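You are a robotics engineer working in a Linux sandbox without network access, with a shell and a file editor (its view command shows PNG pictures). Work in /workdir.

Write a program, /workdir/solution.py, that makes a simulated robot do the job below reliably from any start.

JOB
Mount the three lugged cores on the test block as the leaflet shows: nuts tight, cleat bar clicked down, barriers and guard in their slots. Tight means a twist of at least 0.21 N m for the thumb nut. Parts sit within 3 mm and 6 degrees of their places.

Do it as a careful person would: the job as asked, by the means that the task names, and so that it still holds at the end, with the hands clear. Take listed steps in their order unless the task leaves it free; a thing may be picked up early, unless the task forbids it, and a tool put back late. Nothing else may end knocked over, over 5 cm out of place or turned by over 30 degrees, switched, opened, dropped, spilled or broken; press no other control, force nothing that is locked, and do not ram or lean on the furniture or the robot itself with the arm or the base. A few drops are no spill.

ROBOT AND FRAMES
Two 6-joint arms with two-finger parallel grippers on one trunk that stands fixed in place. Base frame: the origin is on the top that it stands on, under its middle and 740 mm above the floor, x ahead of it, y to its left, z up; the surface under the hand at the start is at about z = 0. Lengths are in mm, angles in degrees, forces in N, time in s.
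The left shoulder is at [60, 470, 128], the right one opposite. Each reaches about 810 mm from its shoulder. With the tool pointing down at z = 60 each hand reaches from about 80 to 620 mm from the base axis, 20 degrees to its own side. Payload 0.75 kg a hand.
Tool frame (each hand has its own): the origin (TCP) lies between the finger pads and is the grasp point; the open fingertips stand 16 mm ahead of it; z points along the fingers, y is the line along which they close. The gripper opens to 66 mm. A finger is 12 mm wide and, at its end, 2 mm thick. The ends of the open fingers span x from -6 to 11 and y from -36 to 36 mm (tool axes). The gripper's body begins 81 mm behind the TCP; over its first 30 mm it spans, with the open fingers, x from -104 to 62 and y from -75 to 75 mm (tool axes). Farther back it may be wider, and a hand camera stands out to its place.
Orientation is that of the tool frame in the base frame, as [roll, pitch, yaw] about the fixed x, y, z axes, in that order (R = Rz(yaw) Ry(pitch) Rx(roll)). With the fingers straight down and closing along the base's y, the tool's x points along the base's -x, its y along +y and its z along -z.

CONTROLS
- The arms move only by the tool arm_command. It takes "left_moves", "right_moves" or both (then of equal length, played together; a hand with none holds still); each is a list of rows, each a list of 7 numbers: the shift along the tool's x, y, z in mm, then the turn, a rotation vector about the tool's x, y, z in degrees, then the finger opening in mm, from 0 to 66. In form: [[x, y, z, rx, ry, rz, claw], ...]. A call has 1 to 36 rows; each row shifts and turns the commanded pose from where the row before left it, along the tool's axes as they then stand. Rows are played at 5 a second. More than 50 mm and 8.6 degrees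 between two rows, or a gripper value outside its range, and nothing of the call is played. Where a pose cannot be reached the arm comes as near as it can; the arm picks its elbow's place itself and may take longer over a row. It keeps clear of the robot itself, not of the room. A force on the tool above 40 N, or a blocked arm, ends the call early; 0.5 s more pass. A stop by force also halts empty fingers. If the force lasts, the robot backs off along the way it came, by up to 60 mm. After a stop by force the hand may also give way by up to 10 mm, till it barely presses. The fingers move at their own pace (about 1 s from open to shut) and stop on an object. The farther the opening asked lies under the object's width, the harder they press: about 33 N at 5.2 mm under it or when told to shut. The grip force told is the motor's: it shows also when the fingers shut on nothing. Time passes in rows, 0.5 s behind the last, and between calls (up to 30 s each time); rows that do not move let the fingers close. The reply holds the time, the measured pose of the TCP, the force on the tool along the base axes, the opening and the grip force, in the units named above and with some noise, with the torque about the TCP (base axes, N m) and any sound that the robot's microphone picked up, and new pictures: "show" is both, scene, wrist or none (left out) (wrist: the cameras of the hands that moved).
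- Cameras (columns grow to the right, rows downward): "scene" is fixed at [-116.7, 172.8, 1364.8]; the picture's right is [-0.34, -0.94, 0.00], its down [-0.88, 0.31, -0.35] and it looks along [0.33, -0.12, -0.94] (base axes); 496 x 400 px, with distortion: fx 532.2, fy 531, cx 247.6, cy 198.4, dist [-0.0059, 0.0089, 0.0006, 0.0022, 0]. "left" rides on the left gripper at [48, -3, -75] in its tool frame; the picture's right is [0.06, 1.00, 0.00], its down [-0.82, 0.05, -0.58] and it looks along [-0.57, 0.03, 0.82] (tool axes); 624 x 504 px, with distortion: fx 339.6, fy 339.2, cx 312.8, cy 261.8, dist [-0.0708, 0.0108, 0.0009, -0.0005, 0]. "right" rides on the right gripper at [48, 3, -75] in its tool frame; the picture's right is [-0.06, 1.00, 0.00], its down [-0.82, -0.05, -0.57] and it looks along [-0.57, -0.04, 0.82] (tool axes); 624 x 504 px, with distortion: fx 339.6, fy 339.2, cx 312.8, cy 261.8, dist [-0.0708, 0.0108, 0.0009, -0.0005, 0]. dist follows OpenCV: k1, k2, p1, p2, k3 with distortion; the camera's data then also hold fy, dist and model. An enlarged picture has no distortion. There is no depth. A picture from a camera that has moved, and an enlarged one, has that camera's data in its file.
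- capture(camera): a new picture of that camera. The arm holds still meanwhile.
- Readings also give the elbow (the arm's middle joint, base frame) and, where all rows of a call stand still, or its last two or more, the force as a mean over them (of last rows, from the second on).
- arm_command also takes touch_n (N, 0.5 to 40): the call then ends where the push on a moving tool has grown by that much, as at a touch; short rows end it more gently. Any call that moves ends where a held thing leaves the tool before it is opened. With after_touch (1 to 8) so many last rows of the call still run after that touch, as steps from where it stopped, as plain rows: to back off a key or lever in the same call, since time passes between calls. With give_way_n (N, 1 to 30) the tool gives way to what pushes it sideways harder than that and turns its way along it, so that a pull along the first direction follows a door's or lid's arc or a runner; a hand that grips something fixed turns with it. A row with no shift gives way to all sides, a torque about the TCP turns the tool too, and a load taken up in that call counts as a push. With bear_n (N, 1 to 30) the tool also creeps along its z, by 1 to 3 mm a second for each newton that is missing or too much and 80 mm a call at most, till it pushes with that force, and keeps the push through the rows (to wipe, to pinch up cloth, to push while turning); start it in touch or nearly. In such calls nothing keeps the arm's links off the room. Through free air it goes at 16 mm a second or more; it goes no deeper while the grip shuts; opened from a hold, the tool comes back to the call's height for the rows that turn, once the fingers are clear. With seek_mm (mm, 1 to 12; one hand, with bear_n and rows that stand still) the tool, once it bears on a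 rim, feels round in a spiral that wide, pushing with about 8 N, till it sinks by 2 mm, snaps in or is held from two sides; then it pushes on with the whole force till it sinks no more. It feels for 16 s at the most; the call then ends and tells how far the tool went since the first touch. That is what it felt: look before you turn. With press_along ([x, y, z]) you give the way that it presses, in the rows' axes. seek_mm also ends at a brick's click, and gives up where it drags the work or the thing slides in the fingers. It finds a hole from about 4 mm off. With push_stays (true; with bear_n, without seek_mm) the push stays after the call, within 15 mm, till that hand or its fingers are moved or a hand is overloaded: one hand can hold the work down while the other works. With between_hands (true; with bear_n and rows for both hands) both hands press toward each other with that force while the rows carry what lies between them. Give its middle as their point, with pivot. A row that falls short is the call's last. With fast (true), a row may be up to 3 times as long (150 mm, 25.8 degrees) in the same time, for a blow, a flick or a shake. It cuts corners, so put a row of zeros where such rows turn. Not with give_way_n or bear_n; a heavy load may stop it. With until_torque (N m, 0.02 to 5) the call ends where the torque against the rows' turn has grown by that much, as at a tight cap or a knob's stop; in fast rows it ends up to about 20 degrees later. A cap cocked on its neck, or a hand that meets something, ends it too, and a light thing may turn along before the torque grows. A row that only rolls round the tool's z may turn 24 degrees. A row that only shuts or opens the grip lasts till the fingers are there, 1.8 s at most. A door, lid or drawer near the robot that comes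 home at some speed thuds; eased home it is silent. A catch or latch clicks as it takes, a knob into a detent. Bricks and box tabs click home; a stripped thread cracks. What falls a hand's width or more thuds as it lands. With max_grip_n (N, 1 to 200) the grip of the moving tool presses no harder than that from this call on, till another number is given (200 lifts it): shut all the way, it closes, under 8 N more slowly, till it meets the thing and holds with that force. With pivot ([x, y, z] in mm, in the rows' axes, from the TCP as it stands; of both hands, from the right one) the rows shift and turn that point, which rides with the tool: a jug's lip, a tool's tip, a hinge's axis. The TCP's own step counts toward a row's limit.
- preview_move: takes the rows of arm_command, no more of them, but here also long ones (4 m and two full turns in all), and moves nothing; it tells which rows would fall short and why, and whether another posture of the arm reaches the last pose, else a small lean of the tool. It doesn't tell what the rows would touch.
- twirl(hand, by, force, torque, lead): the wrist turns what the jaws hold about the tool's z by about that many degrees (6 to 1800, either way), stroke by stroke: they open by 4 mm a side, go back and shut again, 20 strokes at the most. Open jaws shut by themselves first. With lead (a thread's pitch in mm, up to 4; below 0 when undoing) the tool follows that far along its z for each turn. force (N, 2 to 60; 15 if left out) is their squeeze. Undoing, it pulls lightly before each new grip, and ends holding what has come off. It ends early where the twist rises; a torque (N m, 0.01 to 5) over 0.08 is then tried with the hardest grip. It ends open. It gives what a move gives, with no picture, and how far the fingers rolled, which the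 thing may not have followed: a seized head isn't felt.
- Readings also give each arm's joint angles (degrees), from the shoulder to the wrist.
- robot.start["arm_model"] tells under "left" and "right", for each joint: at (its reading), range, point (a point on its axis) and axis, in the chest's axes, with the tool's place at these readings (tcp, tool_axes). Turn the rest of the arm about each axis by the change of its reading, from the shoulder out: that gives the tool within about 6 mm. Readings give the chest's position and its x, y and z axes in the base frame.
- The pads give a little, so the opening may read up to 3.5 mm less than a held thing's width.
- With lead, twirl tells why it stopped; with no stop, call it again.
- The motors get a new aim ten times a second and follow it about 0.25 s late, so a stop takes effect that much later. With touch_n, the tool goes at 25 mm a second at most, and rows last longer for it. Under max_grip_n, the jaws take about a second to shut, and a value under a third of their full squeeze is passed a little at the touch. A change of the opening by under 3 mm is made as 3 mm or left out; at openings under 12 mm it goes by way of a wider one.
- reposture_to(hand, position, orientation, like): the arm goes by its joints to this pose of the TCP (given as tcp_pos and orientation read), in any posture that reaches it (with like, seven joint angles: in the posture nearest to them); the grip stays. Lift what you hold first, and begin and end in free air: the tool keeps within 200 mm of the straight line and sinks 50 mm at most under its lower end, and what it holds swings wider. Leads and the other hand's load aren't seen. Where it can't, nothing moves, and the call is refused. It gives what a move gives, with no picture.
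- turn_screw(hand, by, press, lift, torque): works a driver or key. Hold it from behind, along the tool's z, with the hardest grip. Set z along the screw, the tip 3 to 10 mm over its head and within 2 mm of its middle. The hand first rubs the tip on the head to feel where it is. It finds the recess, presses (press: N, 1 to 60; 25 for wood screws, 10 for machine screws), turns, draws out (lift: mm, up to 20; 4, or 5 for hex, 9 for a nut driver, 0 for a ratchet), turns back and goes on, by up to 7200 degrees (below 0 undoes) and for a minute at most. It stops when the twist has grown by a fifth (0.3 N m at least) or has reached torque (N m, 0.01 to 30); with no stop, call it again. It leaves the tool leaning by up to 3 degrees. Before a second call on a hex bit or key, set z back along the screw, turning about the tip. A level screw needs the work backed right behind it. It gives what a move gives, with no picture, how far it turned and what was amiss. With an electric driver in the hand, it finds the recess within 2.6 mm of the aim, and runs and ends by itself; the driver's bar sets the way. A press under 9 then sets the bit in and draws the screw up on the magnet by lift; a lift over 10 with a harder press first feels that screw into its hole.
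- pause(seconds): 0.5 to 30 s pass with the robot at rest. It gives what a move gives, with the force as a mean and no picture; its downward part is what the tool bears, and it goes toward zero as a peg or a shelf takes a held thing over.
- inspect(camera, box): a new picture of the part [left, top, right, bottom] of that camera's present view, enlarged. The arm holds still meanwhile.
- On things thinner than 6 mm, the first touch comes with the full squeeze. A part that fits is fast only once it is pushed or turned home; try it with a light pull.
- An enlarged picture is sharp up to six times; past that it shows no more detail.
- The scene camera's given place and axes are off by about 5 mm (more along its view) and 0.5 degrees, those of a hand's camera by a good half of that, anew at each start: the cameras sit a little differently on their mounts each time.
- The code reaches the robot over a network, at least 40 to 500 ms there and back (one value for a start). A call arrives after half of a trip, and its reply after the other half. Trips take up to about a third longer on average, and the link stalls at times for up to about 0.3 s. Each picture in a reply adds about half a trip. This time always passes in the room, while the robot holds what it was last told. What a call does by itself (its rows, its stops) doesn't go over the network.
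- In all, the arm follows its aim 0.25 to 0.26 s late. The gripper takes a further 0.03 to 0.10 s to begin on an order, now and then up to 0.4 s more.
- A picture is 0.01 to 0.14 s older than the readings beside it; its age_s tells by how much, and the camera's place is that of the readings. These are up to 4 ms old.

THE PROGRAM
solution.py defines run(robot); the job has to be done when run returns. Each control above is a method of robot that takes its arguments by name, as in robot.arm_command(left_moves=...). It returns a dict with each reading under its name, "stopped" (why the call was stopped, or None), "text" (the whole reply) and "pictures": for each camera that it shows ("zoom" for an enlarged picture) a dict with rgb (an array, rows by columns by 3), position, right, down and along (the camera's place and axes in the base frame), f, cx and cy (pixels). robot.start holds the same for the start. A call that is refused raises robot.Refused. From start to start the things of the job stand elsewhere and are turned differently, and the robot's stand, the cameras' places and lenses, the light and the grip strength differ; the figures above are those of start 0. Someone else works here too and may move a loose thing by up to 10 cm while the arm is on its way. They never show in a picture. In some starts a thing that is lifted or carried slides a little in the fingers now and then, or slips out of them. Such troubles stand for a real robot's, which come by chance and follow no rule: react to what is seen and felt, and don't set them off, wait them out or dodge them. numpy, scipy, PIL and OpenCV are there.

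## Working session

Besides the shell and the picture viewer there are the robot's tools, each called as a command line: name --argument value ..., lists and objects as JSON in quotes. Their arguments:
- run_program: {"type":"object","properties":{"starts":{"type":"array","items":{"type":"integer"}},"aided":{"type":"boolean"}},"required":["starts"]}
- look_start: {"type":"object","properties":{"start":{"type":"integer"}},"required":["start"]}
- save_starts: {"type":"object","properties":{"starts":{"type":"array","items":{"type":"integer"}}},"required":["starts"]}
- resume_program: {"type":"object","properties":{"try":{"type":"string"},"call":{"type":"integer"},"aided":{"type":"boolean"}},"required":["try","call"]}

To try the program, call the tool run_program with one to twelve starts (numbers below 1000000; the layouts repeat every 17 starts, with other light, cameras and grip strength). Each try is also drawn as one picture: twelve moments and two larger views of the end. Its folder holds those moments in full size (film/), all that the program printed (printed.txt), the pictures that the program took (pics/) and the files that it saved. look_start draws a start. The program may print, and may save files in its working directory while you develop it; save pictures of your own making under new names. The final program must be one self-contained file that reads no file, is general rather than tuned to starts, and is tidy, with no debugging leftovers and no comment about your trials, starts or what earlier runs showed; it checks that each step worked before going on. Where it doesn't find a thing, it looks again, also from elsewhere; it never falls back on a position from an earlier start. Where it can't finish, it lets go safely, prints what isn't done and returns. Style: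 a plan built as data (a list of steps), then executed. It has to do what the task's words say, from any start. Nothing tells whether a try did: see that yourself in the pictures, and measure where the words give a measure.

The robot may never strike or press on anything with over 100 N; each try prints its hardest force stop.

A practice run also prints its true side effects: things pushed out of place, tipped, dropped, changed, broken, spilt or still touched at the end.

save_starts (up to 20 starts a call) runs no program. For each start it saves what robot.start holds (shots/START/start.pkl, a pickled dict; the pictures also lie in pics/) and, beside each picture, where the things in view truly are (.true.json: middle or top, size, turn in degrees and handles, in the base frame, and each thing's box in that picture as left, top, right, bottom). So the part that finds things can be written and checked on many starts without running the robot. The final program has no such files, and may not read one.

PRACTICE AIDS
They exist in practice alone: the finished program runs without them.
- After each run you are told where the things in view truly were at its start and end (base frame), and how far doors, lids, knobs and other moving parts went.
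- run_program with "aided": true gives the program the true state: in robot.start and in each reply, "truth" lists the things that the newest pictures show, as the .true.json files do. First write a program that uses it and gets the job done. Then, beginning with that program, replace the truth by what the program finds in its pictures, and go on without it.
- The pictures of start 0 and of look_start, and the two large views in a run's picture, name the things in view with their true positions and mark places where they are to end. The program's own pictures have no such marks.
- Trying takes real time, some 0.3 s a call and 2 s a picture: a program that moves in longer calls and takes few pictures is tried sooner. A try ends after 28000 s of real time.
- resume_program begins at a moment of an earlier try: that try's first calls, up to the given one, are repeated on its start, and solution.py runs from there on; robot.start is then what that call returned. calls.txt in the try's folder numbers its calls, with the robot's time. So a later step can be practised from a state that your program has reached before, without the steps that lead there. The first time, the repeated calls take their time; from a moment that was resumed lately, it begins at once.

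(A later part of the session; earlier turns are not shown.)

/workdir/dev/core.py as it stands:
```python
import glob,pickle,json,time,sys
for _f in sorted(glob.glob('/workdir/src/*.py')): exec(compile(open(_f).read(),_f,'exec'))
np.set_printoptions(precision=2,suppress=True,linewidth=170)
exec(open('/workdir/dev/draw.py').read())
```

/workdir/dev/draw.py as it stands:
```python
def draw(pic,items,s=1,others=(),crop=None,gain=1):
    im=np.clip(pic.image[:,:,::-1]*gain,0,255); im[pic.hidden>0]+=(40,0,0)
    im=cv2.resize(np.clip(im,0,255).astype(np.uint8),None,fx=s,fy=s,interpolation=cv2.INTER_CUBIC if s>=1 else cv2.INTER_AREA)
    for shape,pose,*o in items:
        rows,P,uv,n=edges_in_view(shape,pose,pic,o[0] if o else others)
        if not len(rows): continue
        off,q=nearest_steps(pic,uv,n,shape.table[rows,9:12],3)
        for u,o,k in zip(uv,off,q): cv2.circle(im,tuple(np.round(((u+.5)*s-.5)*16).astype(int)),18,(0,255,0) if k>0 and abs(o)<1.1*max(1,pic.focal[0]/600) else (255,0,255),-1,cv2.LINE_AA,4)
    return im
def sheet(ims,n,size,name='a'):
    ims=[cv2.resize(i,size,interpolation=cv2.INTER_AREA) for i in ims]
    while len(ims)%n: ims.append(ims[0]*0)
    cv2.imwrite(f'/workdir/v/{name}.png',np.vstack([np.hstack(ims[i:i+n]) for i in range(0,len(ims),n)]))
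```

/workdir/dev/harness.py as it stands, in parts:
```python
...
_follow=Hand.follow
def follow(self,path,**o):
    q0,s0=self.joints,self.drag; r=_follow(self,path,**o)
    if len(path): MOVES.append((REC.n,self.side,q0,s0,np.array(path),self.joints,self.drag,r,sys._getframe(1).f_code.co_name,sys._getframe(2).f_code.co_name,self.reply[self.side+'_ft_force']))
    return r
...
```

```bash
cd /workdir; cat src/i_routes.py src/j_handling.py src/j_tighten.py src/k_job.py
```

```text
# --------------------------------------------------------------------------------------- routes

LIFT = 55.0
RELAY_COST = 1.6


@dataclass
class Leg:
    """One carry of a part by one hand."""
    hand: Hand
    grasp: Grasp
    pick: Reach
    drop: Reach
    last: bool = True

    @property
    def cost(self):
        return self.pick.cost + self.drop.cost


def reaches_at(part, place, holds, obstacles):
    """For each hand and grasp that can get at the part at a place, how it does so."""
    rated = {(hand, grasp): best_reach(hand, part.kind, grasp, place, obstacles, LIFT) for hand, grasp in holds}
    for hold, reach in rated.items():
        reach.cost += (hold[1].cost + part.failed_holds.count(hold)) / 2
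    return {hold: reach for hold, reach in rated.items() if reach.cost < np.inf}


def least_cost(reaches):
    return min((reach.cost for reach in reaches.values()), default=np.inf)


def likeliest(reaches, count=5):
    """The best few holds of each hand."""
    ranked = sorted(reaches, key=lambda hold: reaches[hold].cost)
    return [hold for i, hold in enumerate(ranked) if sum(other[0] is hold[0] for other in ranked[:i]) < count]


def cheapest(picks, drops):
    return min((Leg(*hold, picks[hold], drops[hold]) for hold in picks if hold in drops),
               key=lambda leg: leg.cost, default=None)


def free_places(bench, part, obstacles):
    """Where a part can be put down for a while: a barrier in a slot, anything else on the table."""
    if part.kind is BARRIER:
        return [slot for slot in bench.slots() if not bench.is_taken(slot, None, BARRIER)]
    yaws = np.arange(0, part.kind.period, 30)
    places = [level(x, y, 0, yaw) for x, y, yaw in grid(np.arange(130, 470, 40), np.arange(-400, 401, 40), yaws)]
    corners = corners_of(part.kind.shape.bulk)
    return [place for place in places if apply(place, corners)[..., 0].max() < 485
            and clearance(solids([(place, part.kind.shape.bulk)]), obstacles, 20) > 14]


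def next_leg(bench, part, place, keep_clear=()):
    """The first carry on the best route to a place, or with no place given, to any free one."""
    obstacles, holds = bench.obstacles(part), list(itertools.product(bench.hands, part.kind.grasps))
    picks = reaches_at(part, part.pose, holds, obstacles)
    drops = {} if place is None else reaches_at(part, place, holds, obstacles)
    best = cheapest(picks, drops)
    least = best.cost if best else np.inf
    firsts, seconds = likeliest(picks), likeliest(drops)
    if place is None or least > least_cost(picks) + least_cost(drops) + RELAY_COST + 0.5:
        for spot in free_places(bench, part, bench.obstacles(part, also=[(bench.block, WORK_ROOM), *keep_clear])):
            rest = RELAY_COST + gap(spot, part.pose)[0] / 2000
            if place is not None:
                second = cheapest(reaches_at(part, spot, seconds, obstacles), drops)
                rest += second.cost if second else np.inf
            first = cheapest(picks, reaches_at(part, spot, firsts, obstacles)) if rest < least else None
            if first and first.cost + rest < least:
                best, least, first.last = first, first.cost + rest, place is None
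    if best is None:
        raise Trouble(f"neither hand can bring the {part.kind.name} there")
    return best


def in_the_way_of(bench, part):
    """A loose part that lies too close for the fingers to get at this one well, if there is any."""
    holds = list(itertools.product(bench.hands, part.kind.grasps))
    near = [other for other in bench.movable() if other is not part and gap(other.pose, part.pose)[0] < 230]
    costs = {other: least_cost(reaches_at(part, part.pose, holds, bench.obstacles(part, other)))
             + (other is not None) * (RELAY_COST - 0.8) for other in (None, *near)}
    return min(costs, key=costs.get)


# ------------------------------------------------------------------------------------- handling

JUST_GRIPPED = sureness((0.8, 0.5, 0.6), (1.2, 2, 1.2))
IN_FINGERS = sureness((3, 0.6, 3), (1.5, 5, 1.5))


def misplacement(kind, pose, place):
    """By how many mm the part's middle, and by how many degrees the part, is off a place."""
    pose = kind.nearest_turn(pose, place)
    return np.linalg.norm(apply(pose, kind.middle) - apply(place, kind.middle)), gap(pose, place)[1]


class Carry:
    """Takes a part along one leg of its route."""

    def __init__(self, bench, part, leg):
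        self.bench, self.part, self.kind = bench, part, part.kind
        self.leg, self.hand, self.grasp = leg, leg.hand, leg.grasp
        self.place = leg.drop.place
        self.on_block = inverse(bench.block) @ self.place
        self.is_fitting = abs(self.on_block[0, 3]) < 130 and abs(self.on_block[1, 3]) < 95

    def run(self):
        try:
            self.pick_up()
            self.set_down()
        except Trouble:
            self.part.failed_holds.append((self.hand, self.grasp))
            raise
        finally:
            self.let_go()

    # Picking up

    def pick_up(self):
        hand, place = self.hand, self.leg.pick.place
        hand.opening = OPEN
        self.bench.travel(hand, shift(z=LIFT) @ place @ self.grasp.pose)
        place = self.sight_part(place, (12, 8, 5, 3, 2))
        hand.glide(shift(z=24) @ place @ self.grasp.pose)
        place = self.sight_part(place, (6, 4, 3, 2))
        hand.opening = self.leg.pick.opening
        hand.glide(shift(z=self.kind.clear) @ place @ self.grasp.pose, 5)
        hand.settle(shift(z=self.kind.clear) @ place @ self.grasp.pose, within=0.7, degrees=1.5)
        if not hand.lower_to((place @ self.grasp.pose)[2, 3]):
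            raise Trouble(f"the fingers met something on the way to the {self.kind.name}")
        hand.grip(0)
        if not -4.5 < hand.width - self.grasp.width < 2.5:
            raise Trouble(f"the fingers didn't close on the {self.kind.name}")
        hold = inverse(hand.tool) @ place
        hold[1, 3] = inverse(self.grasp.pose)[1, 3]
        hand.held, self.part.pose = (self.part, hold), None
        if not (hand.rise(self.kind.entry + 4, 4) and hand.rise(LIFT - self.kind.entry - 4)):
            raise Trouble(f"the {self.kind.name} didn't come up")
        self.sight_hold(hand.look(), JUST_GRIPPED, 0)

    def sight_part(self, place, reaches):
        """Where the part lies, as seen from just above; if it has moved, the route is given up."""
        part, picture = self.part, self.hand.look()
        fit = fit_shape(self.kind.shape, [picture], place, ON_TABLE, reaches, self.bench.things(part))
        if not self.kind.accepts(fit) or max(misplacement(self.kind, fit.pose, place)) > 9:
            part.doubtful = True
            raise Trouble(f"the {self.kind.name} is no longer where it was")
        part.pose = fit.pose
        seen = self.kind.nearest_turn(part.pose, place)
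        return seen if tilt_of(seen) > 3 else level(*seen[:3, 3], yaw_of(seen))

    def sight_hold(self, picture, sure=IN_FINGERS, tolerance=0.8):
        """Checks how the part sits in the fingers; a shift of more than so many pixels is taken over."""
        hand, guess = self.hand, self.pose
        prior = seen_from(sure, inverse(hand.held[1]))
        fit = fit_shape(self.kind.shape, [picture], guess, prior, (12, 8, 5, 3, 2), self.bench.things(self.part))
        if fit.share < 0.4:
            raise Trouble(f"the {self.kind.name} isn't in the fingers as it should be")
        if fit.pixels_from(guess) > tolerance:
            hand.held = self.part, inverse(hand.tool) @ fit.pose

    # Putting down

    def sight_both(self):
        """Measures the hold, and the place as this hand's camera sees it."""
        picture = self.hand.look()
        self.sight_hold(picture)
        if self.is_fitting:
            self.place = self.bench.block_in(picture, (self.kind.shape, self.pose)) @ self.on_block

    @property
    def pose(self):
        return self.hand.tool @ self.hand.held[1]

    def tool_at(self, height):
        """The tool's pose that has the part so high above its place."""
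        return shift(z=height) @ self.place @ inverse(self.hand.held[1])

    def line_up(self, entry):
        """Brings the part to just above the height at which it meets the block or the table."""
        hand = self.hand
        for height in (entry + 14, entry + 4):
            self.sight_both()
            hand.glide(self.tool_at(height), 5)
        self.sight_both()
        hand.settle(self.tool_at(entry + 4), apply(hand.held[1], self.kind.lead), degrees=self.kind.yaw_play)

    def set_down(self):
        hand, entry = self.hand, self.kind.entry if self.place[2, 3] > 5 else 0
        self.bench.travel(hand, self.tool_at(LIFT))
        for _ in range(4):
            self.line_up(entry)
            hand.lower_to(self.tool_at(-0.5)[2, 3])
            if self.kind is BAR and self.is_fitting:
                hand.press(22)
            self.sight_both()
            mm, degrees = misplacement(self.kind, self.pose, self.place)
            if mm < 2.5 and degrees < 4:
                return
            hand.rise(entry + 25, 4)
        raise Trouble(f"the {self.kind.name} doesn't go into its place")

    def let_go(self):
        hand = self.hand
        if hand.held:
            self.part.pose, hand.held = self.pose, None
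        if hand.opening == 0:
            hand.grip(min(self.leg.pick.opening, self.leg.drop.opening))
        hand.rise(LIFT)


# ----------------------------------------------------------------------------------- tightening

THREAD_LEAD, THREAD_LENGTH = 1.25, 7.0
TIGHT, LEAST_TIGHT = 0.33, 0.25


class Tightening:
    """Runs a nut down its stud in strokes about the stud's axis, the fingers staying clear of the lug."""

    def __init__(self, bench, nut, seat):
        self.bench, self.nut, self.seat = bench, nut, seat
        self.height = float(np.clip((inverse(seat) @ nut.pose)[2, 3], 0, THREAD_LENGTH))
        self.frictions = []
        obstacles = bench.obstacles(nut, *(part for part in bench.parts if part.mounted))
        options = itertools.product(bench.hands, NUT.grasps, (0, 180), (42, 30, 20))
        cost, self.hand, self.grasp, self.middle, self.sweep = min(
            ((self.rate(*option, obstacles), *option) for option in options), key=lambda rated: rated[0])
        if cost == np.inf:
            raise Trouble("neither hand can turn the nut")

    def rate(self, hand, grasp, middle, sweep, obstacles):
        reaches = [rate_reach(hand, grasp, self.seat @ turn(2, middle + angle), obstacles, LIFT)
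                   for angle in (-sweep, 0, sweep)]
        cost = max(reach.cost for reach in reaches)
        if cost == np.inf or np.ptp([hand.joints_for(reach.tool)[5] for reach in reaches]) > 180:
            return np.inf
        return cost + 2 * grasp.cost + 20 / sweep

    def tool_at(self, angle, above=0.0):
        return self.seat @ level(0, 0, self.height + above, self.middle + angle) @ self.grasp.pose

    def swing(self, start, end, opening, **options):
        """Sets the fingers, then swings the hand about the stud."""
        hand, count = self.hand, int(abs(end - start) / 8) + 2
        path = [arm_joints(hand.shoulder, self.tool_at(angle)) for angle in np.linspace(start, end, count)[1:]]
        regrip, hand.opening = hand.opening != opening, opening
        return hand.follow(path, regrip, **options)

    def swing_back(self, start):
        if not self.swing(start, self.sweep, self.grasp.width + 9):
            raise Trouble("the hand was stopped beside the nut")
        self.frictions.append(-self.hand.twist)

    def run(self):
        hand = self.hand
        self.approach()
        try:
            for _ in range(int(1.5 * 180 * THREAD_LENGTH / THREAD_LEAD / self.sweep)):
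                free = self.swing(self.sweep, -self.sweep, 0, until_torque=0.14)
                if abs(hand.width - self.grasp.width + 2) > 4:
                    raise Trouble("the nut isn't between the fingers")
                angle = wrap(yaw_of(inverse(self.tool_at(0) @ inverse(self.grasp.pose))
                                    @ hand.tool @ inverse(self.grasp.pose)))
                self.height = max(self.height - THREAD_LEAD * (self.sweep - angle) / 360, 0)
                self.swing_back(angle)
                if not free and self.draw_tight():
                    return
            raise Trouble("the nut doesn't get tight")
        finally:
            hand.grip(self.grasp.width + 12)
            hand.rise(LIFT)
            self.nut.pose = self.seat @ shift(z=self.height)

    def approach(self):
        hand, on_block = self.hand, inverse(self.bench.block) @ self.seat
        hand.opening = OPEN
        self.bench.travel(hand, self.tool_at(self.sweep, LIFT))
        hand.glide(self.tool_at(self.sweep, 26))
        self.seat = self.bench.block_in(hand.look()) @ on_block
        hand.opening = self.grasp.width + 12
        hand.glide(self.tool_at(self.sweep, NUT.clear), 5)
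        hand.settle(self.tool_at(self.sweep, NUT.clear), inverse(self.grasp.pose)[:3, 3], degrees=3)
        if not hand.lower_to(self.tool_at(self.sweep)[2, 3]):
            raise Trouble("the fingers met something on the way to the nut")

    def draw_tight(self):
        """Turns on in small steps and feels the twist, less the joint's own friction."""
        twists = [0.0]
        for angle in np.arange(self.sweep, -self.sweep, -2.5):
            self.swing(angle, angle - 2.5, 0)
            twists.append(self.hand.twist - np.median(self.frictions))
            if np.mean(twists[-2:]) > TIGHT:
                return True
        if sorted(twists)[-3] > LEAST_TIGHT:
            return True
        self.swing_back(angle - 2.5)
        return False


# ------------------------------------------------------------------------------------------ job

@dataclass
class Step:
    """One of the leaflet's steps: a kind of part, its place on the block, and where it is let go."""
    name: str
    kind: Kind
    place: np.ndarray
    above: float = 0.0


PLAN = [*(Step(f"{paint} core on its stud", CORES[paint], shift(x, STUD_Y - LUG_HOLE, SEAT_Z))
          for paint, x in PHASES.items()),
        *(Step(f"thumb nut tight on the {paint} core", NUT, shift(x, STUD_Y, SEAT_Z + LUG_THICKNESS), THREAD_LENGTH)
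          for paint, x in PHASES.items()),
        Step("cleat bar clicked down", BAR, shift(0, SADDLE_Y, SADDLE_TOP)),
        Step("barrier between red and yellow", BARRIER, shift(-INNER_SLOT, STUD_Y, SLOT_FLOOR)),
        Step("barrier between yellow and blue", BARRIER, shift(INNER_SLOT, STUD_Y, SLOT_FLOOR)),
        Step("guard in its slots", GUARD, shift(0, STUD_Y, SLOT_FLOOR))]
ATTEMPTS = 8


def bring(bench, part, place, keep_clear=()):
    """Carries a part to a place, if need be by way of another; returns the hand that did so last."""
    for _ in range(3):
        leg = next_leg(bench, part, place, keep_clear)
        Carry(bench, part, leg).run()
        if leg.last:
            return leg.hand
    raise Trouble(f"the {part.kind.name} doesn't get to its place")


def make_room(bench, part):
    """Puts aside what stands over the block, or in the way of the fingers at the part."""
    room = solids([(bench.block, WORK_ROOM)])
    for other in bench.movable():
        if other is not part and clearance(solids([(other.pose, other.kind.shape.bulk)]), room) < -8:
            bring(bench, other, None)
    other = in_the_way_of(bench, part)
    if other:
        bring(bench, other, None, [(part.pose, part.kind.shape.bulk + [[-75], [75]])])


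def mount(bench, step):
    """Takes a step from wherever things stand to its end, and checks the result."""
    bench.take_stock(step.kind)
    place = bench.block @ step.place
    parts = [part for part in bench.parts if part.kind is step.kind and part.pose is not None and not part.mounted]
    if not parts:
        raise Trouble(f"the {step.kind.name} wasn't found")
    part = min(parts, key=lambda part: gap(part.pose, place)[0])
    if not is_near(part, place, step.above):
        make_room(bench, part)
        hand = bring(bench, part, place @ shift(z=step.above))
        if step.above:
            check(bench, hand, part, step.place @ shift(z=step.above))
    else:
        hand = None
    if step.kind is NUT:
        tightening = Tightening(bench, part, place)
        tightening.run()
        hand = tightening.hand
    check(bench, hand, part, step.place)
    part.mounted = True


def is_near(part, place, above):
    off = inverse(place) @ part.pose
    return part.kind is NUT and np.hypot(*off[:2, 3]) < 2.5 and -2 < off[2, 3] < above + 2 and tilt_of(off) < 5


def check(bench, hand, part, on_block):
    """Looks at a part that the hand has just left, and measures how it sits on the block."""
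    hand.grip(OPEN)
    picture = hand.look()
    block = bench.block_in(picture)
    fit = fit_shape(part.kind.shape, [picture], block @ inverse(bench.block) @ part.pose, sureness(1.2, 2),
                    (8, 5, 3, 2), bench.things(part))
    part.pose = bench.block @ inverse(block) @ fit.pose
    mm, degrees = misplacement(part.kind, fit.pose, block @ on_block)
    if fit.share < 0.45 or mm > 2.6 or degrees > 5:
        part.doubtful = True
        raise Trouble(f"the {part.kind.name} doesn't sit in its place")


def carry_out(bench, step):
    for attempt in range(1, ATTEMPTS + 1):
        try:
            return mount(bench, step)
        except Trouble:
            if attempt == ATTEMPTS:
                raise


def run(robot):
    bench, left = Bench(robot), list(PLAN)
    try:
        bench.prepare()
        while left:
            carry_out(bench, left[0])
            left.pop(0)
    except (Trouble, robot.Refused) as trouble:
        print(f"Stopped: {trouble}. Not done: {'; '.join(step.name for step in left)}.")
    for hand in bench.hands:
        bench.park(hand)
```

```bash
cd /workdir; sed -i 's/^def follow(self,path,\*\*o):/def follow(self,path,*a,**o):/; s/r=_follow(self,path,\*\*o)/r=_follow(self,path,*a,**o)/' dev/harness.py; grep -n "_follow" dev/harness.py; cat solution.py; cat dev/sub.py; cat dev/show.py | head -60
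```

```text
85:_follow=Hand.follow
87:    q0,s0=self.joints,self.drag; r=_follow(self,path,*a,**o)
exec(open('/workdir/dev/harness.py').read())
def sub(p,*pairs):
    p='/workdir/'+p; s=open(p).read()
    for a,b in zip(pairs[::2],pairs[1::2]):
        assert s.count(a)==1,(s.count(a),a); s=s.replace(a,b)
    open(p,'w').write(s)
def cut(p,a,b,new):
    p='/workdir/'+p; s=open(p).read(); assert s.count(a)==1,(s.count(a),a); i=s.index(a); j=s.index(b,i+1) if b else len(s)
    open(p,'w').write(s[:i]+new+s[j:])
from core import *
SH={k.name:k.shape for k in KINDS}; SH['block']=BLOCK
def load(run,n):
    d=pickle.load(open(f'{run}/p/{n}.pkl','rb')); p=Picture({**d['data'],'rgb':cv2.imdecode(d['jpg'],1)},d['table']); p.pose=d['pose']; p.hidden=cv2.imdecode(d['hidden'],0); p.d=d; return p
def rundir(r): return sorted(glob.glob(f'/workdir/runs/{r}'.replace('_','*_start')))[-1] if '_' in r else r
if __name__=='__main__':
    # show.py 014_0 52 54 ... [raw] [crop=x0,y0,x1,y1] [n=3]
    import os; os.system('rm -f /workdir/v/a.png'); ims=[]; opt=dict(a.split('=') for a in sys.argv if '=' in a)
    for a in sys.argv[1:]:
        if '=' in a: continue
        if '_' in a: run=rundir(a); F=pickle.load(open(run+'/fits.pkl','rb')); continue
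        p=load(run,int(a)); best={}
        for f in F:
            if f[0]==int(a) and f[1] in SH and (f[1] not in best or f[5]>=best[f[1]][5]): best[f[1]]=f
        s=float(opt.get('s',1)); im=draw(p,[] if 'raw' in opt else [(SH[f[1]],f[3],[(SH[o],T) for o,T in f[6] if o in SH]) for f in best.values()],s,gain=float(opt.get('gain',1.2)))
        if 'crop' in opt: x0,y0,x1,y1=[int(int(v)*s) for v in opt['crop'].split(',')]; im=im[y0:y1,x0:x1].copy()
        cv2.putText(im,a+' '+' '.join(f'{f[5]}/{f[4]}' for f in best.values()),(4,16),0,.5,(0,255,255),1); ims.append(im)
    n=int(opt.get('n',min(3,len(ims)))); z=float(opt.get('z',1)); sheet(ims,n,(int(ims[0].shape[1]*z),int(ims[0].shape[0]*z)))
```

run_program --starts '[1,8]'

```text
start 1: the program ran to its end; ended at 1683 s after 645 calls; force stops 0; side effects: none; picture: runs/023_start1/film.png
truly, at the start (base frame, mm): lugged core middle [102.0, 179.0, 9.0], turned -82.0 degrees; lugged core middle [292.0, 276.0, 9.0], turned -86.0 degrees; lugged core middle [121.0, 293.0, 9.0], turned -63.0 degrees; phase barrier middle [278.0, -183.0, 42.0], turned -88.0 degrees; phase barrier middle [279.0, -243.0, 42.0], turned -88.0 degrees; terminal guard middle [423.0, 463.0, 47.0], turned 59.0 degrees; thumb nut middle [467.0, 117.0, 9.0], turned -100.0 degrees; thumb nut middle [427.0, -89.0, 9.0], turned 95.0 degrees; thumb nut middle [201.0, -169.0, 9.0], turned 95.0 degrees; cleat bar middle [461.0, -264.0, 12.0], turned 173.0 degrees; slotted plywood holder middle [278.0, -213.0, 13.0], turned -88.0 degrees; leaflet middle [620.0, 109.0, 133.0], turned -89.0 degrees
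truly, at the end (base frame, mm): lugged core middle [256.0, 49.0, 41.0], turned -90.0 degrees; lugged core middle [256.0, -26.0, 41.0], turned -90.0 degrees; lugged core middle [257.0, 125.0, 41.0], turned -90.0 degrees; phase barrier middle [321.0, 87.0, 42.0], turned -91.0 degrees; phase barrier middle [321.0, 13.0, 42.0], turned -90.0 degrees; terminal guard middle [320.0, 50.0, 59.0], turned -90.0 degrees; thumb nut middle [320.0, 125.0, 45.0], turned 22.0 degrees; thumb nut middle [320.0, 50.0, 45.0], turned 49.0 degrees; thumb nut middle [320.0, -25.0, 45.0], turned 110.0 degrees; cleat bar middle [215.0, 50.0, 64.0], turned -90.0 degrees; slotted plywood holder middle [279.0, -215.0, 13.0], turned -88.0 degrees

start 8: the program ran to its end; ended at 1918 s after 776 calls; force stops 0; side effects: none; picture: runs/023_start8/film.png
truly, at the start (base frame, mm): lugged core middle [370.0, 201.0, 9.0], turned -75.0 degrees; lugged core middle [332.0, 270.0, 9.0], turned -95.0 degrees; lugged core middle [207.0, 412.0, 9.0], turned 133.0 degrees; phase barrier middle [286.0, -214.0, 42.0], turned -110.0 degrees; phase barrier middle [266.0, -270.0, 42.0], turned -110.0 degrees; terminal guard middle [495.0, 391.0, 47.0], turned 74.0 degrees; thumb nut middle [204.0, -11.0, 9.0], turned 15.0 degrees; thumb nut middle [162.0, -244.0, 9.0], turned -93.0 degrees; thumb nut middle [172.0, -149.0, 9.0], turned 83.0 degrees; cleat bar middle [481.0, -97.0, 12.0], turned 71.0 degrees; slotted plywood holder middle [276.0, -242.0, 13.0], turned -110.0 degrees; leaflet middle [665.0, -6.0, 133.0], turned -89.0 degrees
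truly, at the end (base frame, mm): lugged core middle [306.0, -1.0, 41.0], turned -90.0 degrees; lugged core middle [306.0, -76.0, 41.0], turned -90.0 degrees; lugged core middle [306.0, 74.0, 41.0], turned -90.0 degrees; phase barrier middle [370.0, 37.0, 42.0], turned 91.0 degrees; phase barrier middle [370.0, -38.0, 42.0], turned -90.0 degrees; terminal guard middle [370.0, 11.0, 59.0], turned -90.0 degrees; thumb nut middle [370.0, 75.0, 45.0], turned -11.0 degrees; thumb nut middle [370.0, -75.0, 45.0], turned -115.0 degrees; thumb nut middle [370.0, 0.0, 45.0], turned -23.0 degrees; cleat bar middle [265.0, 0.0, 63.0], turned 90.0 degrees; slotted plywood holder middle [275.0, -243.0, 13.0], turned -111.0 degrees
```

```bash
cd /workdir; cat runs/023_start8/printed.txt | head -c 600; grep -v "cal \|spot" runs/023_start8/log.txt | sed -n '/STATE 3/,$p' | cut -c1-260 | head -c 16000
```

```text
[154 361] STATE 3
[154 361] STEP thumb nut tight on the red core
[156 368] PICK thumb nut left grasp (1.0 0.0 23.0 0.0 180.0 0.0) cost 1.5 0.0 open 51 51 (207.1 -10.7 -0.6 | -6.5 t0.2) -> (373.1 75.6 43.0 | -15.2 t0.0) 
[158 380]  part (0.5 0.6 -0.5 0.1 0.0 -0.3) 72 90
[160 382]  part (0.1 0.0 0.7 0.1 0.0 -0.0) 76 90
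[162 386]  settled (0.2 0.3 -1.5) (-0.3 0.2 -0.1)
[163 388]  lowered -0.8 True F [0.8, -2.1, 3.7]
[167 394]  hold (-0.7 0.3 -0.9 0.3 -0.7 -0.6) px 0.6 47 60 w 25.9
[169 398]  hold (-0.7 0.3 -0.9 0.3 -0.7 -0.6) px 0.4 45 61 w 25.9
[169 398]    block (-0.7 -0.0 0.1 0.1 0.1 0.1) 210 228 part off (0.4 1.0 54.6 -0.4 0.1 0.7)
[171 401]  hold (-0.7 0.3 -0.9 0.3 -0.7 -0.6) px 0.2 43 60 w 25.9
[171 401]    block (-0.6 0.1 0.5 0.0 0.1 0.1) 139 143 part off (-0.2 -1.3 17.8 -0.1 -0.1 -0.2)
[173 404]  hold (-0.7 0.3 -0.9 0.3 -0.7 -0.6) px 0.2 49 60 w 25.9
[173 404]    block (-0.8 0.2 0.6 0.0 0.1 0.1) 119 125 part off (-0.6 0.5 6.4 0.4 -0.1 -0.2)
[174 405]  settled (-0.4 0.3 -1.1) (-0.3 -0.1 0.2)
[175 407]  lowered 0.7 True F [-0.4, -0.7, 5.1]
[176 407]  hold (-0.7 0.3 -0.9 0.3 -0.7 -0.6) px 0.2 50 60 w 25.9
[176 407]    block (-0.7 0.1 0.6 0.0 0.1 0.1) 108 114 part off (0.2 0.0 0.2 0.1 -0.2 -0.1)
[180 415]  CHECK thumb nut (-0.0 0.4 0.1 0.8 0.1 -0.0) 74 90
[180 415] TIGHTEN left (1.0 0.0 23.0 0.0 180.0 0.0) 0 42 h 7.0
[187 427]  settled (0.1 0.2 0.2) (0.0 -0.1 -0.1)
[188 429]  lowered -0.4 True F [1.6, -2.4, 3.9]
[239 669]   arm_command left {'until_torque': 0.14} 14 STOP stopped in row 4 (left hand): the torque grew by the amount asked; the commanded pose is now the measured one stopped in row 4 (left hand): the torque grew by the amount asked; the commanded pose is n
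[253 687]  tight True h 0.0 fr 0.10 0.11 0.16 0.14 0.20 0.15 0.13 0.14 0.11 0.16 0.19 0.15 0.11 0.17 0.13 0.12 0.14 0.09 0.21 0.16 0.11 0.13 0.13 0.09 0.20 0.24 -0.34 | 0.36 0.28 0.28 0.05 0.10 0.03 -0.01 -0.08 -0.01 0.18 0.38 0.46 0.50
[257 694]  CHECK thumb nut (0.8 0.2 -1.3 0.5 -1.9 -0.0) 80 90
[257 694] STATE 4
[257 694] STEP thumb nut tight on the yellow core
[259 699] PICK thumb nut right grasp (-0.5 0.0 23.0 0.0 172.0 0.0) cost 0.2 0.3 open 51 51 (173.7 -147.7 -0.5 | 109.8 t0.1) -> (372.8 0.6 43.0 | 14.8 t0.0) 
[261 711]  part (0.6 -0.4 -0.7 -0.1 -0.0 0.0) 84 90
[263 714]  part (-0.2 -0.2 0.3 -0.2 -0.1 0.0) 83 90
[264 716]  settled (0.2 -0.4 -0.2) (0.1 -0.1 0.1)
[265 718]  lowered -1.1 True F [0.1, 1.1, 3.4]
[269 725]  hold (-1.3 0.1 -1.4 0.2 -0.8 0.6) px 1.7 45 62 w 25.9
[271 731]  hold (-1.3 0.1 -1.4 0.2 -0.8 0.6) px 0.1 46 62 w 25.9
[271 731]    block (0.3 0.1 0.1 0.1 -0.1 0.0) 247 278 part off (0.7 -0.2 54.4 0.0 0.2 0.1)
[273 734]  hold (-1.3 0.1 -1.4 0.2 -0.8 0.6) px 0.1 45 62 w 25.9
[273 734]    block (0.3 0.3 0.1 0.0 -0.1 -0.0) 180 211 part off (0.9 -0.6 17.5 0.2 -0.3 -0.2)
[275 736]  hold (-1.3 0.1 -1.4 0.2 -0.8 0.6) px 0.1 50 62 w 25.9
[275 736]    block (0.0 0.3 0.5 0.1 -0.1 0.0) 152 174 part off (-1.4 0.6 6.0 0.1 0.1 0.0)
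[283 747]  settled (0.1 -0.9 -1.0) (-0.1 -0.0 0.0)
[284 749]  lowered 0.3 True F [1.9, 5.3, 5.0]
[285 749]  hold (-1.3 0.1 -1.4 0.2 -0.8 0.6) px 0.4 47 62 w 25.9
[285 749]    block (0.4 0.1 0.0 0.0 -0.2 0.0) 129 148 part off (-0.2 0.1 0.3 0.4 -0.1 -0.0)
[289 756]  CHECK thumb nut (-0.1 0.3 -0.1 0.2 0.1 0.0) 80 90
[289 756] TIGHTEN left (1.0 0.0 23.0 0.0 180.0 0.0) 0 42 h 6.9
[302 784]  settled (-1.0 2.4 -4.8) (-0.4 0.8 0.0)
[303 786]  lowered -2.2 True F [2.1, -3.6, 4.8]
[354 1023]   arm_command left {'until_torque': 0.14} 13 STOP stopped in row 7 (left hand): the torque grew by the amount asked; the commanded pose is now the measured one stopped in row 7 (left hand): the torque grew by the amount asked; the commanded pose is 
[357 1028]  tight True h 0.0 fr 0.11 0.12 0.11 0.19 0.13 0.13 0.15 0.15 0.12 0.08 0.13 0.17 0.11 0.13 0.13 0.16 0.17 0.17 0.11 0.17 0.11 0.18 0.14 0.12 0.18 0.14 -0.36 | 0.40 0.49
[361 1036]  CHECK thumb nut (0.2 0.3 -0.4 0.8 -0.4 0.0) 73 90
[361 1036] STATE 5
[361 1036] STEP thumb nut tight on the blue core
[363 1043] PICK thumb nut right grasp (1.0 0.0 23.0 0.0 180.0 0.0) cost 0.1 0.0 open 51 51 (163.2 -242.1 -0.5 | 17.9 t0.3) -> (372.5 -74.4 43.0 | 14.8 t0.0) 
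[365 1052]  part (0.3 -0.1 -0.1 -0.0 -0.0 0.0) 78 90
[367 1055]  part (0.1 -0.0 0.0 -0.2 -0.2 0.0) 83 90
[369 1058]  settled (0.0 -0.1 -0.9) (-0.0 0.1 0.0)
[370 1060]  lowered -0.3 True F [-0.4, 1.5, 2.9]
[374 1066]  hold (-1.9 0.0 -1.2 0.1 -1.2 0.2) px 0.2 51 62 w 25.9
[376 1072]  hold (-1.9 0.0 -1.2 0.1 -1.2 0.2) px 0.1 49 62 w 25.9
[376 1072]    block (-0.2 -0.5 0.3 0.1 -0.1 -0.0) 194 203 part off (-0.9 2.9 55.0 -0.0 0.1 0.5)
[378 1075]  hold (-1.9 0.0 -1.2 0.1 -1.2 0.2) px 0.2 49 62 w 25.9
[378 1075]    block (0.1 -0.2 0.1 0.1 -0.1 -0.0) 137 139 part off (0.0 -0.2 17.2 -0.1 0.2 -0.2)
[380 1078]  hold (-1.9 0.0 -1.2 0.1 -1.2 0.2) px 0.2 52 62 w 25.9
[380 1078]    block (-0.0 -0.2 0.6 0.1 -0.2 -0.0) 110 114 part off (1.0 -1.0 4.6 -0.1 0.1 0.0)
[386 1086]  settled (-0.2 -0.4 0.6) (-0.1 0.3 -0.5)
[387 1088]  lowered 0.3 True F [2.9, 2.5, 5.0]
[388 1088]  hold (-2.5 0.2 -1.2 0.1 -1.6 0.2) px 1.4 51 62 w 25.9
[388 1088]    block (0.0 0.0 0.3 0.1 -0.1 -0.0) 111 113 part off (0.1 0.1 0.1 0.3 -0.3 0.5)
[392 1095]  CHECK thumb nut (-0.1 0.1 -0.1 0.1 0.3 -0.0) 75 90
[392 1095] TIGHTEN right (1.0 0.0 23.0 0.0 180.0 0.0) 180 42 h 6.9
[404 1116]  settled (0.3 -0.3 -1.9) (0.1 0.2 -0.2)
[405 1118]  lowered -1.4 True F [1.4, 2.1, 4.2]
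[454 1344]   arm_command right {'until_torque': 0.14} 13 STOP stopped in row 7 (right hand): the torque grew by the amount asked; the commanded pose is now the measured one stopped in row 7 (right hand): the torque grew by the amount asked; the commanded pose 
[457 1349]  tight True h 0.0 fr 0.14 0.14 0.18 0.12 0.13 0.13 0.19 0.18 0.13 0.13 0.16 0.17 0.19 0.17 0.13 0.13 0.11 0.15 0.17 0.18 0.17 0.21 0.20 0.17 0.19 -0.37 | 0.48 0.58
[461 1356]  CHECK thumb nut (-0.4 -0.2 -1.1 -0.1 0.8 -0.0) 81 90
[461 1356] STATE 6
[461 1356] STEP cleat bar clicked down
[463 1363] PICK cleat bar right grasp (3.0 0.0 30.5 0.0 180.0 0.0) cost 0.2 0.1 open 38 38 (482.7 -97.1 0.9 | 70.9 t0.2) -> (267.8 1.0 50.0 | 89.8 t0.0) 
[465 1370]  part (-0.3 -0.4 0.3 -0.1 0.0 -0.1) 122 122
[467 1373]  part (0.1 -0.4 0.1 -0.2 -0.0 -0.0) 123 123
[470 1377]  settled (0.1 0.7 -1.7) (0.1 0.1 -0.1)
[471 1379]  lowered 0.4 True F [2.7, 2.3, 4.1]
[475 1385]  hold (0.7 -0.0 -2.6 -0.2 -0.1 0.1) px 0.6 99 105 w 15.0
[477 1390]  hold (0.7 -0.0 -2.6 -0.2 -0.1 0.1) px 0.1 93 105 w 15.0
[477 1390]    block (-0.1 0.3 0.0 0.0 -0.1 -0.0) 153 161 part off (0.8 -1.6 59.3 -0.0 -0.5 -0.2)
[479 1393]  hold (0.7 -0.0 -2.6 -0.2 -0.1 0.1) px 0.1 92 105 w 15.0
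[479 1393]    block (0.1 0.1 0.0 0.0 -0.1 -0.1) 120 125 part off (0.4 -0.3 26.6 -0.1 -0.1 -0.2)
[481 1395]  hold (0.7 -0.0 -2.6 -0.2 -0.1 0.1) px 0.1 88 105 w 15.0
[481 1395]    block (0.1 0.1 -0.1 0.1 -0.0 -0.1) 94 99 part off (-0.8 -0.2 15.9 -0.2 0.4 0.3)
[485 1401]  settled (0.2 -0.1 -2.2) (0.2 0.2 -0.2)
[487 1404]  lowered 2.0 True F [4.9, 9.5, 12.1]
[488 1408]   arm_command right {'bear_n': 22, 'press_along': [-0.006102620490534554, 0.012294386391126361, 0.9999057986062557]} 15  heard: snap F [0.0, -0.8, 24.3] T [-0.44, 0.52, -0.07] w 15.0
[488 1408]  pressed (267.7 4.6 78.1 | -48.0 t178.9) [0.0, -0.8, 24.3]
[489 1408]  hold (0.7 -0.0 -2.6 -0.2 -0.1 0.1) px 0.7 78 103 w 15.0
[489 1408]    block (0.2 -0.0 -0.0 -0.1 -0.0 -0.1) 73 76 part off (0.3 -0.3 0.1 -0.9 -0.6 0.3)
[493 1415]  CHECK cleat bar (0.1 0.0 0.6 0.0 -0.1 0.2) 93 123
[493 1415] STATE 7
[493 1415] STEP barrier between red and yellow
[495 1422] PICK barrier right grasp (0.0 6.6 59.3 116.4 -116.4 20.5) cost 0.5 1.0 open 26 18 (287.4 -211.8 12.4 | -110.7 t0.8) -> (373.0 38.1 12.0 | 89.8 t0.0) 
[497 1426]  part (-0.3 0.2 0.8 -0.0 -0.3 0.2) 58 58
[499 1429]  part (0.5 -0.1 0.2 -0.1 0.0 0.1) 42 50
[500 1431]  settled (-0.2 -0.5 0.3) (0.3 0.1 -0.1)
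[501 1433]  lowered -0.3 True F [2.3, 0.6, 4.3]
[505 1440]  hold (-0.8 -0.0 -0.7 -0.4 0.5 0.1) px 1.2 35 39 w 2.9
[507 1448]  hold (-0.8 -0.0 -0.7 -0.4 0.5 0.1) px 0.1 35 39 w 2.9
[507 1448]    block (0.2 0.5 0.2 -0.0 -0.1 0.0) 171 196 part off (0.1 -2.8 54.0 -0.7 -0.0 -0.5)
[509 1451]  hold (-0.8 -0.0 -0.7 -0.4 0.5 0.1) px 0.1 36 39 w 2.9
[509 1451]    block (0.1 0.4 -0.0 -0.0 -0.2 0.0) 137 144 part off (-0.2 1.2 29.4 0.2 -0.0 0.3)
[511 1453]  hold (-0.8 -0.0 -0.7 -0.4 0.5 0.1) px 0.1 35 39 w 2.9
[511 1453]    block (0.4 0.6 0.2 -0.0 -0.1 0.0) 126 137 part off (0.8 0.9 18.5 0.1 -0.1 0.2)
[519 1464]  settled (-1.6 -0.3 -1.7) (0.1 -0.7 -0.4)
[521 1467]  lowered 7.0 True F [2.3, 0.7, 8.9]
[522 1467]  hold (-0.8 -0.0 -0.7 -0.4 0.5 0.1) px 0.8 37 39 w 2.9
[522 1467]    block (0.4 0.6 0.2 0.0 -0.2 0.0) 115 121 part off (-0.2 -5.7 6.6 -0.5 -0.8 0.1)
[524 1471]  hold (-0.8 -0.0 -0.7 -0.4 0.5 0.1) px 0.8 38 39 w 2.9
[524 1471]    block (0.2 0.4 0.3 -0.1 -0.1 0.0) 156 167 part off (-0.7 2.8 33.8 0.6 0.2 0.5)
[526 1473]  hold (-0.6 0.1 -1.9 -0.3 -2.1 -0.2) px 0.8 39 40 w 2.9
[526 1473]    block (0.3 0.3 0.6 -0.1 -0.1 -0.0) 148 153 part off (-0.2 3.5 24.5 3.0 0.5 0.4)
[528 1475]  hold (-0.6 0.1 -1.9 -0.3 -2.1 -0.2) px 0.0 37 38 w 2.9
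[528 1475]    block (0.2 0.5 0.0 -0.0 -0.2 -0.0) 124 133 part off (-0.1 2.0 11.2 0.2 0.6 0.0)
[530 1479]  settled (-0.2 0.3 1.3) (0.2 -0.1 -0.0)
[532 1483]  lowered 8.3 True F [0.6, -0.5, 10.4]
[533 1483]  hold (-0.6 0.1 -1.9 -0.3 -2.1 -0.2) px 0.4 38 39 w 2.9
[533 1483]    block (0.5 0.5 0.2 -0.0 -0.2 -0.1) 109 114 part off (0.6 -3.9 7.7 -0.7 -0.5 -0.1)
[535 1486]  hold (-0.6 0.1 -1.9 -0.3 -2.1 -0.2) px 0.2 38 38 w 2.9
[535 1486]    block (0.8 0.2 -0.9 -0.0 -0.2 -0.1) 128 135 part off (-0.4 -1.5 37.6 -0.2 -0.2 0.2)
[537 1488]  hold (-0.6 0.1 -1.9 -0.3 -2.1 -0.2) px 0.2 38 38 w 2.9
[537 1488]    block (0.2 0.4 0.5 -0.0 -0.1 0.0) 134 140 part off (0.2 -0.4 30.3 -0.0 -0.3 -0.5)
[539 1490]  hold (-0.6 0.1 -1.9 -0.3 -2.1 -0.2) px 0.2 37 38 w 2.9
[539 1490]    block (-0.0 0.6 0.9 -0.1 -0.1 -0.0) 135 143 part off (-0.7 0.7 12.9 0.2 0.4 0.1)
[546 1500]  settled (-0.2 0.1 -0.2) (0.1 0.2 -0.1)
[548 1504]  lowered 6.0 True F [3.6, 9.3, 11.2]
[549 1504]  hold (-0.6 0.1 -1.9 -0.3 -2.1 -0.2) px 0.4 38 39 w 2.9
[549 1504]    block (0.5 0.5 0.3 -0.0 -0.2 -0.1) 112 118 part off (0.5 -3.4 6.2 -0.9 -0.4 0.1)
[551 1508]  hold (-0.6 0.1 -1.9 -0.3 -2.1 -0.2) px 0.4 39 39 w 2.9
[551 1508]    block (0.1 0.4 0.1 -0.0 -0.1 0.0) 132 142 part off (-1.5 -1.3 37.4 -0.1 0.4 0.4)
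[553 1510]  hold (-0.6 0.1 -1.9 -0.3 -2.1 -0.2) px 0.5 38 38 w 2.9
[553 1510]    block (0.2 0.5 0.1 -0.0 -0.1 -0.0) 122 127 part off (0.3 -1.3 31.7 -0.2 -0.6 -0.4)
[555 1512]  hold (-0.6 0.1 -1.9 -0.3 -2.1 -0.2) px 0.4 40 40 w 2.9
[555 1512]    block (0.2 0.6 0.1 -0.0 -0.2 -0.1) 123 130 part off (0.3 0.6 18.5 -0.0 -0.2 -0.1)
[556 1514]  settled (0.0 -0.3 -0.7) (-0.1 0.2 0.0)
[558 1517]  lowered 6.7 True F [2.8, 8.7, 12.0]
[559 1517]  hold (-0.6 0.1 -1.9 -0.3 -2.1 -0.2) px 0.6 35 39 w 2.9
[559 1517]    block (0.4 0.3 0.1 -0.0 -0.0 0.0) 113 120 part off (1.1 -2.3 6.3 -1.1 -0.0 0.1)
[562 1526] TROUBLE in mount : the barrier doesn't go into its place
[562 1526] STEP barrier between red and yellow
[565 1536] PICK barrier left grasp (0.0 3.0 61.0 -127.3 127.3 0.0) cost 0.2 0.4 open 26 18 (373.1 37.5 46.8 | -89.9 t0.4) -> (373.0 38.1 12.0 | -90.2 t0.0) 
[567 1542] TROUBLE in sight_part : the barrier is no longer where it was
[567 1542] TROUBLE in mount : the left arm can't reach that far
[567 1542] STEP barrier between red and yellow
[577 1574] PICK barrier left grasp (0.0 1.4 61.3 -123.1 123.1 8.6) cost 1.7 0.5 open 12 18 (370.1 29.3 12.2 | -82.4 t0.2) -> (373.0 38.1 12.0 | -90.2 t0.0) 
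[579 1578] TROUBLE in sight_part : the barrier is no longer where it was
[580 1582] STEP barrier between red and yellow
[584 1593] PICK barrier left grasp (0.0 4.5 60.5 123.1 -123.1 8.6) cost 1.6 0.6 open 12 18 (370.5 29.5 12.1 | 96.7 t0.3) -> (373.0 38.1 12.0 | 89.8 t0.0) 
[586 1598]  part (2.7 -2.7 0.4 0.1 0.1 -6.4) 44 50
[588 1601]  part (0.3 0.4 0.6 0.4 -0.4 0.0) 57 58
[590 1604]  settled (0.2 0.5 -2.4) (-0.1 -0.2 -0.3)
[592 1608]  lowered -1.0 True F [1.8, -3.9, 4.0]
[596 1614]  hold (-2.4 0.6 -3.0 -0.0 -2.2 -0.3) px 2.0 49 53 w 2.9
[598 1616]  hold (-2.4 0.6 -3.0 -0.0 -2.2 -0.3) px 0.2 49 53 w 2.9
[598 1616]    block (0.2 -0.0 0.6 -0.0 -0.1 0.1) 213 238 part off (-0.8 0.6 55.6 -0.4 -0.0 -0.4)
[600 1619]  hold (-2.4 0.6 -3.0 -0.0 -2.2 -0.3) px 0.2 49 53 w 2.9
[600 1619]    block (0.3 0.2 0.8 -0.0 -0.2 0.1) 164 175 part off (0.5 0.4 27.3 0.3 -0.1 0.6)
[602 1621]  hold (-2.4 0.6 -3.0 -0.0 -2.2 -0.3) px 0.3 49 53 w 2.9
[602 1621]    block (-0.2 0.7 1.0 -0.0 -0.2 0.2) 154 168 part off (1.1 -0.5 15.8 -0.1 -0.4 -0.1)
[610 1632]  settled (-0.7 -0.4 -2.4) (0.2 0.0 0.2)
[612 1635]  lowered -0.2 True F [4.8, -6.9, 10.2]
[613 1635]  hold (-2.4 0.6 -3.0 -0.0 -2.2 -0.3) px 0.6 44 50 w 2.9
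[613 1635]    block (-0.3 0.1 0.3 -0.0 -0.0 0.1) 126 133 part off (-1.1 -1.2 -0.0 -0.1 -0.2 -0.0)
[617 1644]  CHECK barrier (0.4 0.2 1.2 0.0 0.2 0.2) 56 58
[617 1644] STATE 8
[617 1644] STEP barrier between yellow and blue
[619 1652] PICK barrier right grasp (0.0 3.0 61.0 -127.3 127.3 0.0) cost 0.1 0.4 open 26 18 (266.5 -268.0 12.4 | -110.9 t0.8) -> (372.6 -36.9 12.0 | -90.2 t0.0) 
[621 1658]  part (0.1 0.3 -0.4 -0.3 -0.4 0.1) 57 57
[623 1660]  part (0.2 -0.4 -0.0 -0.1 -0.1 0.0) 53 56
[626 1665]  settled (0.3 0.0 -1.6) (0.1 0.4 0.4)
[627 1667]  lowered 0.5 True F [-0.4, 1.7, 4.6]
[631 1674]  hold (0.3 0.1 -1.1 0.1 -0.2 0.0) px 2.4 60 63 w 2.9
[633 1680]  hold (0.3 0.1 -1.1 0.1 -0.2 0.0) px 0.2 39 49 w 2.9
[633 1680]    block (0.3 -0.3 0.2 0.1 -0.1 0.1) 197 219 part off (-0.1 2.5 61.6 0.4 0.4 -0.1)
[635 1683]  hold (0.3 0.1 -1.1 0.1 -0.2 0.0) px 0.2 33 48 w 2.9
[635 1683]    block (0.2 -0.1 0.4 0.0 -0.0 -0.0) 140 147 part off (0.3 0.2 22.0 -0.0 -0.2 0.2)
[637 1685]  hold (0.3 0.1 -1.1 0.1 -0.2 0.0) px 0.2 40 64 w 2.9
[637 1685]    block (0.2 -0.1 0.4 0.0 -0.0 -0.1) 132 139 part off (-0.1 -0.7 21.2 -0.2 -0.1 0.3)
[643 1693]  settled (-0.2 0.3 -0.8) (-0.1 -0.1 0.0)
[644 1695]  lowered 0.7 True F [-0.9, -0.3, 7.5]
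[645 1695]  hold (0.3 0.1 -1.1 0.1 -0.2 0.0) px 0.3 36 60 w 2.9
[645 1695]    block (0.3 0.1 0.5 -0.0 0.0 -0.1) 113 121 part off (0.5 -0.3 0.3 0.2 0.1 -0.2)
[649 1703]  CHECK barrier (0.2 -0.2 0.2 -0.5 0.0 -0.1) 48 56
[649 1703] STATE 9
[649 1703] STEP guard in its slots
[651 1709] PICK guard left grasp (1.4 0.0 93.3 0.0 172.0 0.0) cost 0.3 0.3 open 38 38 (496.8 391.7 1.3 | 73.8 t0.4) -> (372.8 0.6 12.0 | -90.2 t0.0) 
[653 1714]  part (-0.2 1.4 0.2 0.4 0.1 0.0) 144 144
[655 1716]  part (0.2 -0.2 0.3 -0.0 0.2 0.1) 148 148
[656 1718]  settled (0.1 0.2 -0.3) (-0.2 -0.0 -0.1)
[657 1721]  lowered -0.6 True F [1.9, 0.1, 4.0]
[661 1727]  hold (-0.8 0.4 -1.4 0.2 0.3 0.1) px 0.4 62 62 w 15.4
[663 1735]  hold (-0.8 0.4 -1.4 0.2 0.3 0.1) px 0.1 62 62 w 15.4
[663 1735]    block (0.0 0.9 -0.3 0.0 0.0 0.0) 8 8 part off (1.8 0.7 53.5 0.3 0.2 0.1)
[665 1738]  hold (-0.8 0.4 -1.4 0.2 0.3 0.1) px 0.1 62 62 w 15.4
[665 1738]    block (0.1 0.7 -0.3 0.0 0.0 0.0) 11 11 part off (-1.4 0.7 29.2 0.1 -0.0 -0.0)
[667 1740]  hold (-0.8 0.4 -1.4 0.2 0.3 0.1) px 0.1 62 62 w 15.4
[667 1740]    block (-0.0 0.9 -0.3 0.0 0.0 0.0) 14 14 part off (0.2 1.0 18.1 -0.0 -0.0 0.1)
[674 1750]  settled (-0.3 -0.2 -0.5) (0.0 -0.1 0.0)
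[676 1753]  lowered 5.9 True F [8.3, -12.8, 11.9]
[677 1753]  hold (-1.6 0.6 -1.3 1.3 4.0 -0.3) px 2.3 61 61 w 15.4
[677 1753]    block (-0.0 0.9 -0.3 0.0 -0.0 0.0) 17 17 part off (-0.9 0.5 5.5 -0.5 2.5 0.1)
[679 1757]  hold (-1.4 0.5 -1.3 0.4 3.3 -0.2) px 0.9 62 62 w 15.4
[679 1757]    block (0.1 0.8 -0.3 -0.0 0.0 0.0) 9 9 part off (-3.9 -2.2 36.3 -0.3 3.2 -0.1)
[681 1759]  hold (-1.4 0.5 -1.3 0.4 3.3 -0.2) px 0.0 62 62 w 15.4
[681 1759]    block (-0.1 0.7 -0.2 -0.0 -0.0 0.0) 15 15 part off (-0.7 -0.2 21.4 -0.2 0.6 -0.1)
[683 1761]  hold (-1.4 0.5 -1.3 0.4 3.3 -0.2) px 0.0 62 62 w 15.4
[683 1761]    block (0.1 0.5 -0.1 -0.0 0.0 0.0) 15 15 part off (1.1 -0.5 18.0 0.0 -0.2 -0.1)
[690 1770]  settled (-0.4 0.0 1.0) (0.3 -0.4 -0.0)
[692 1774]  lowered 5.5 True F [7.1, -10.1, 11.3]
[693 1
```

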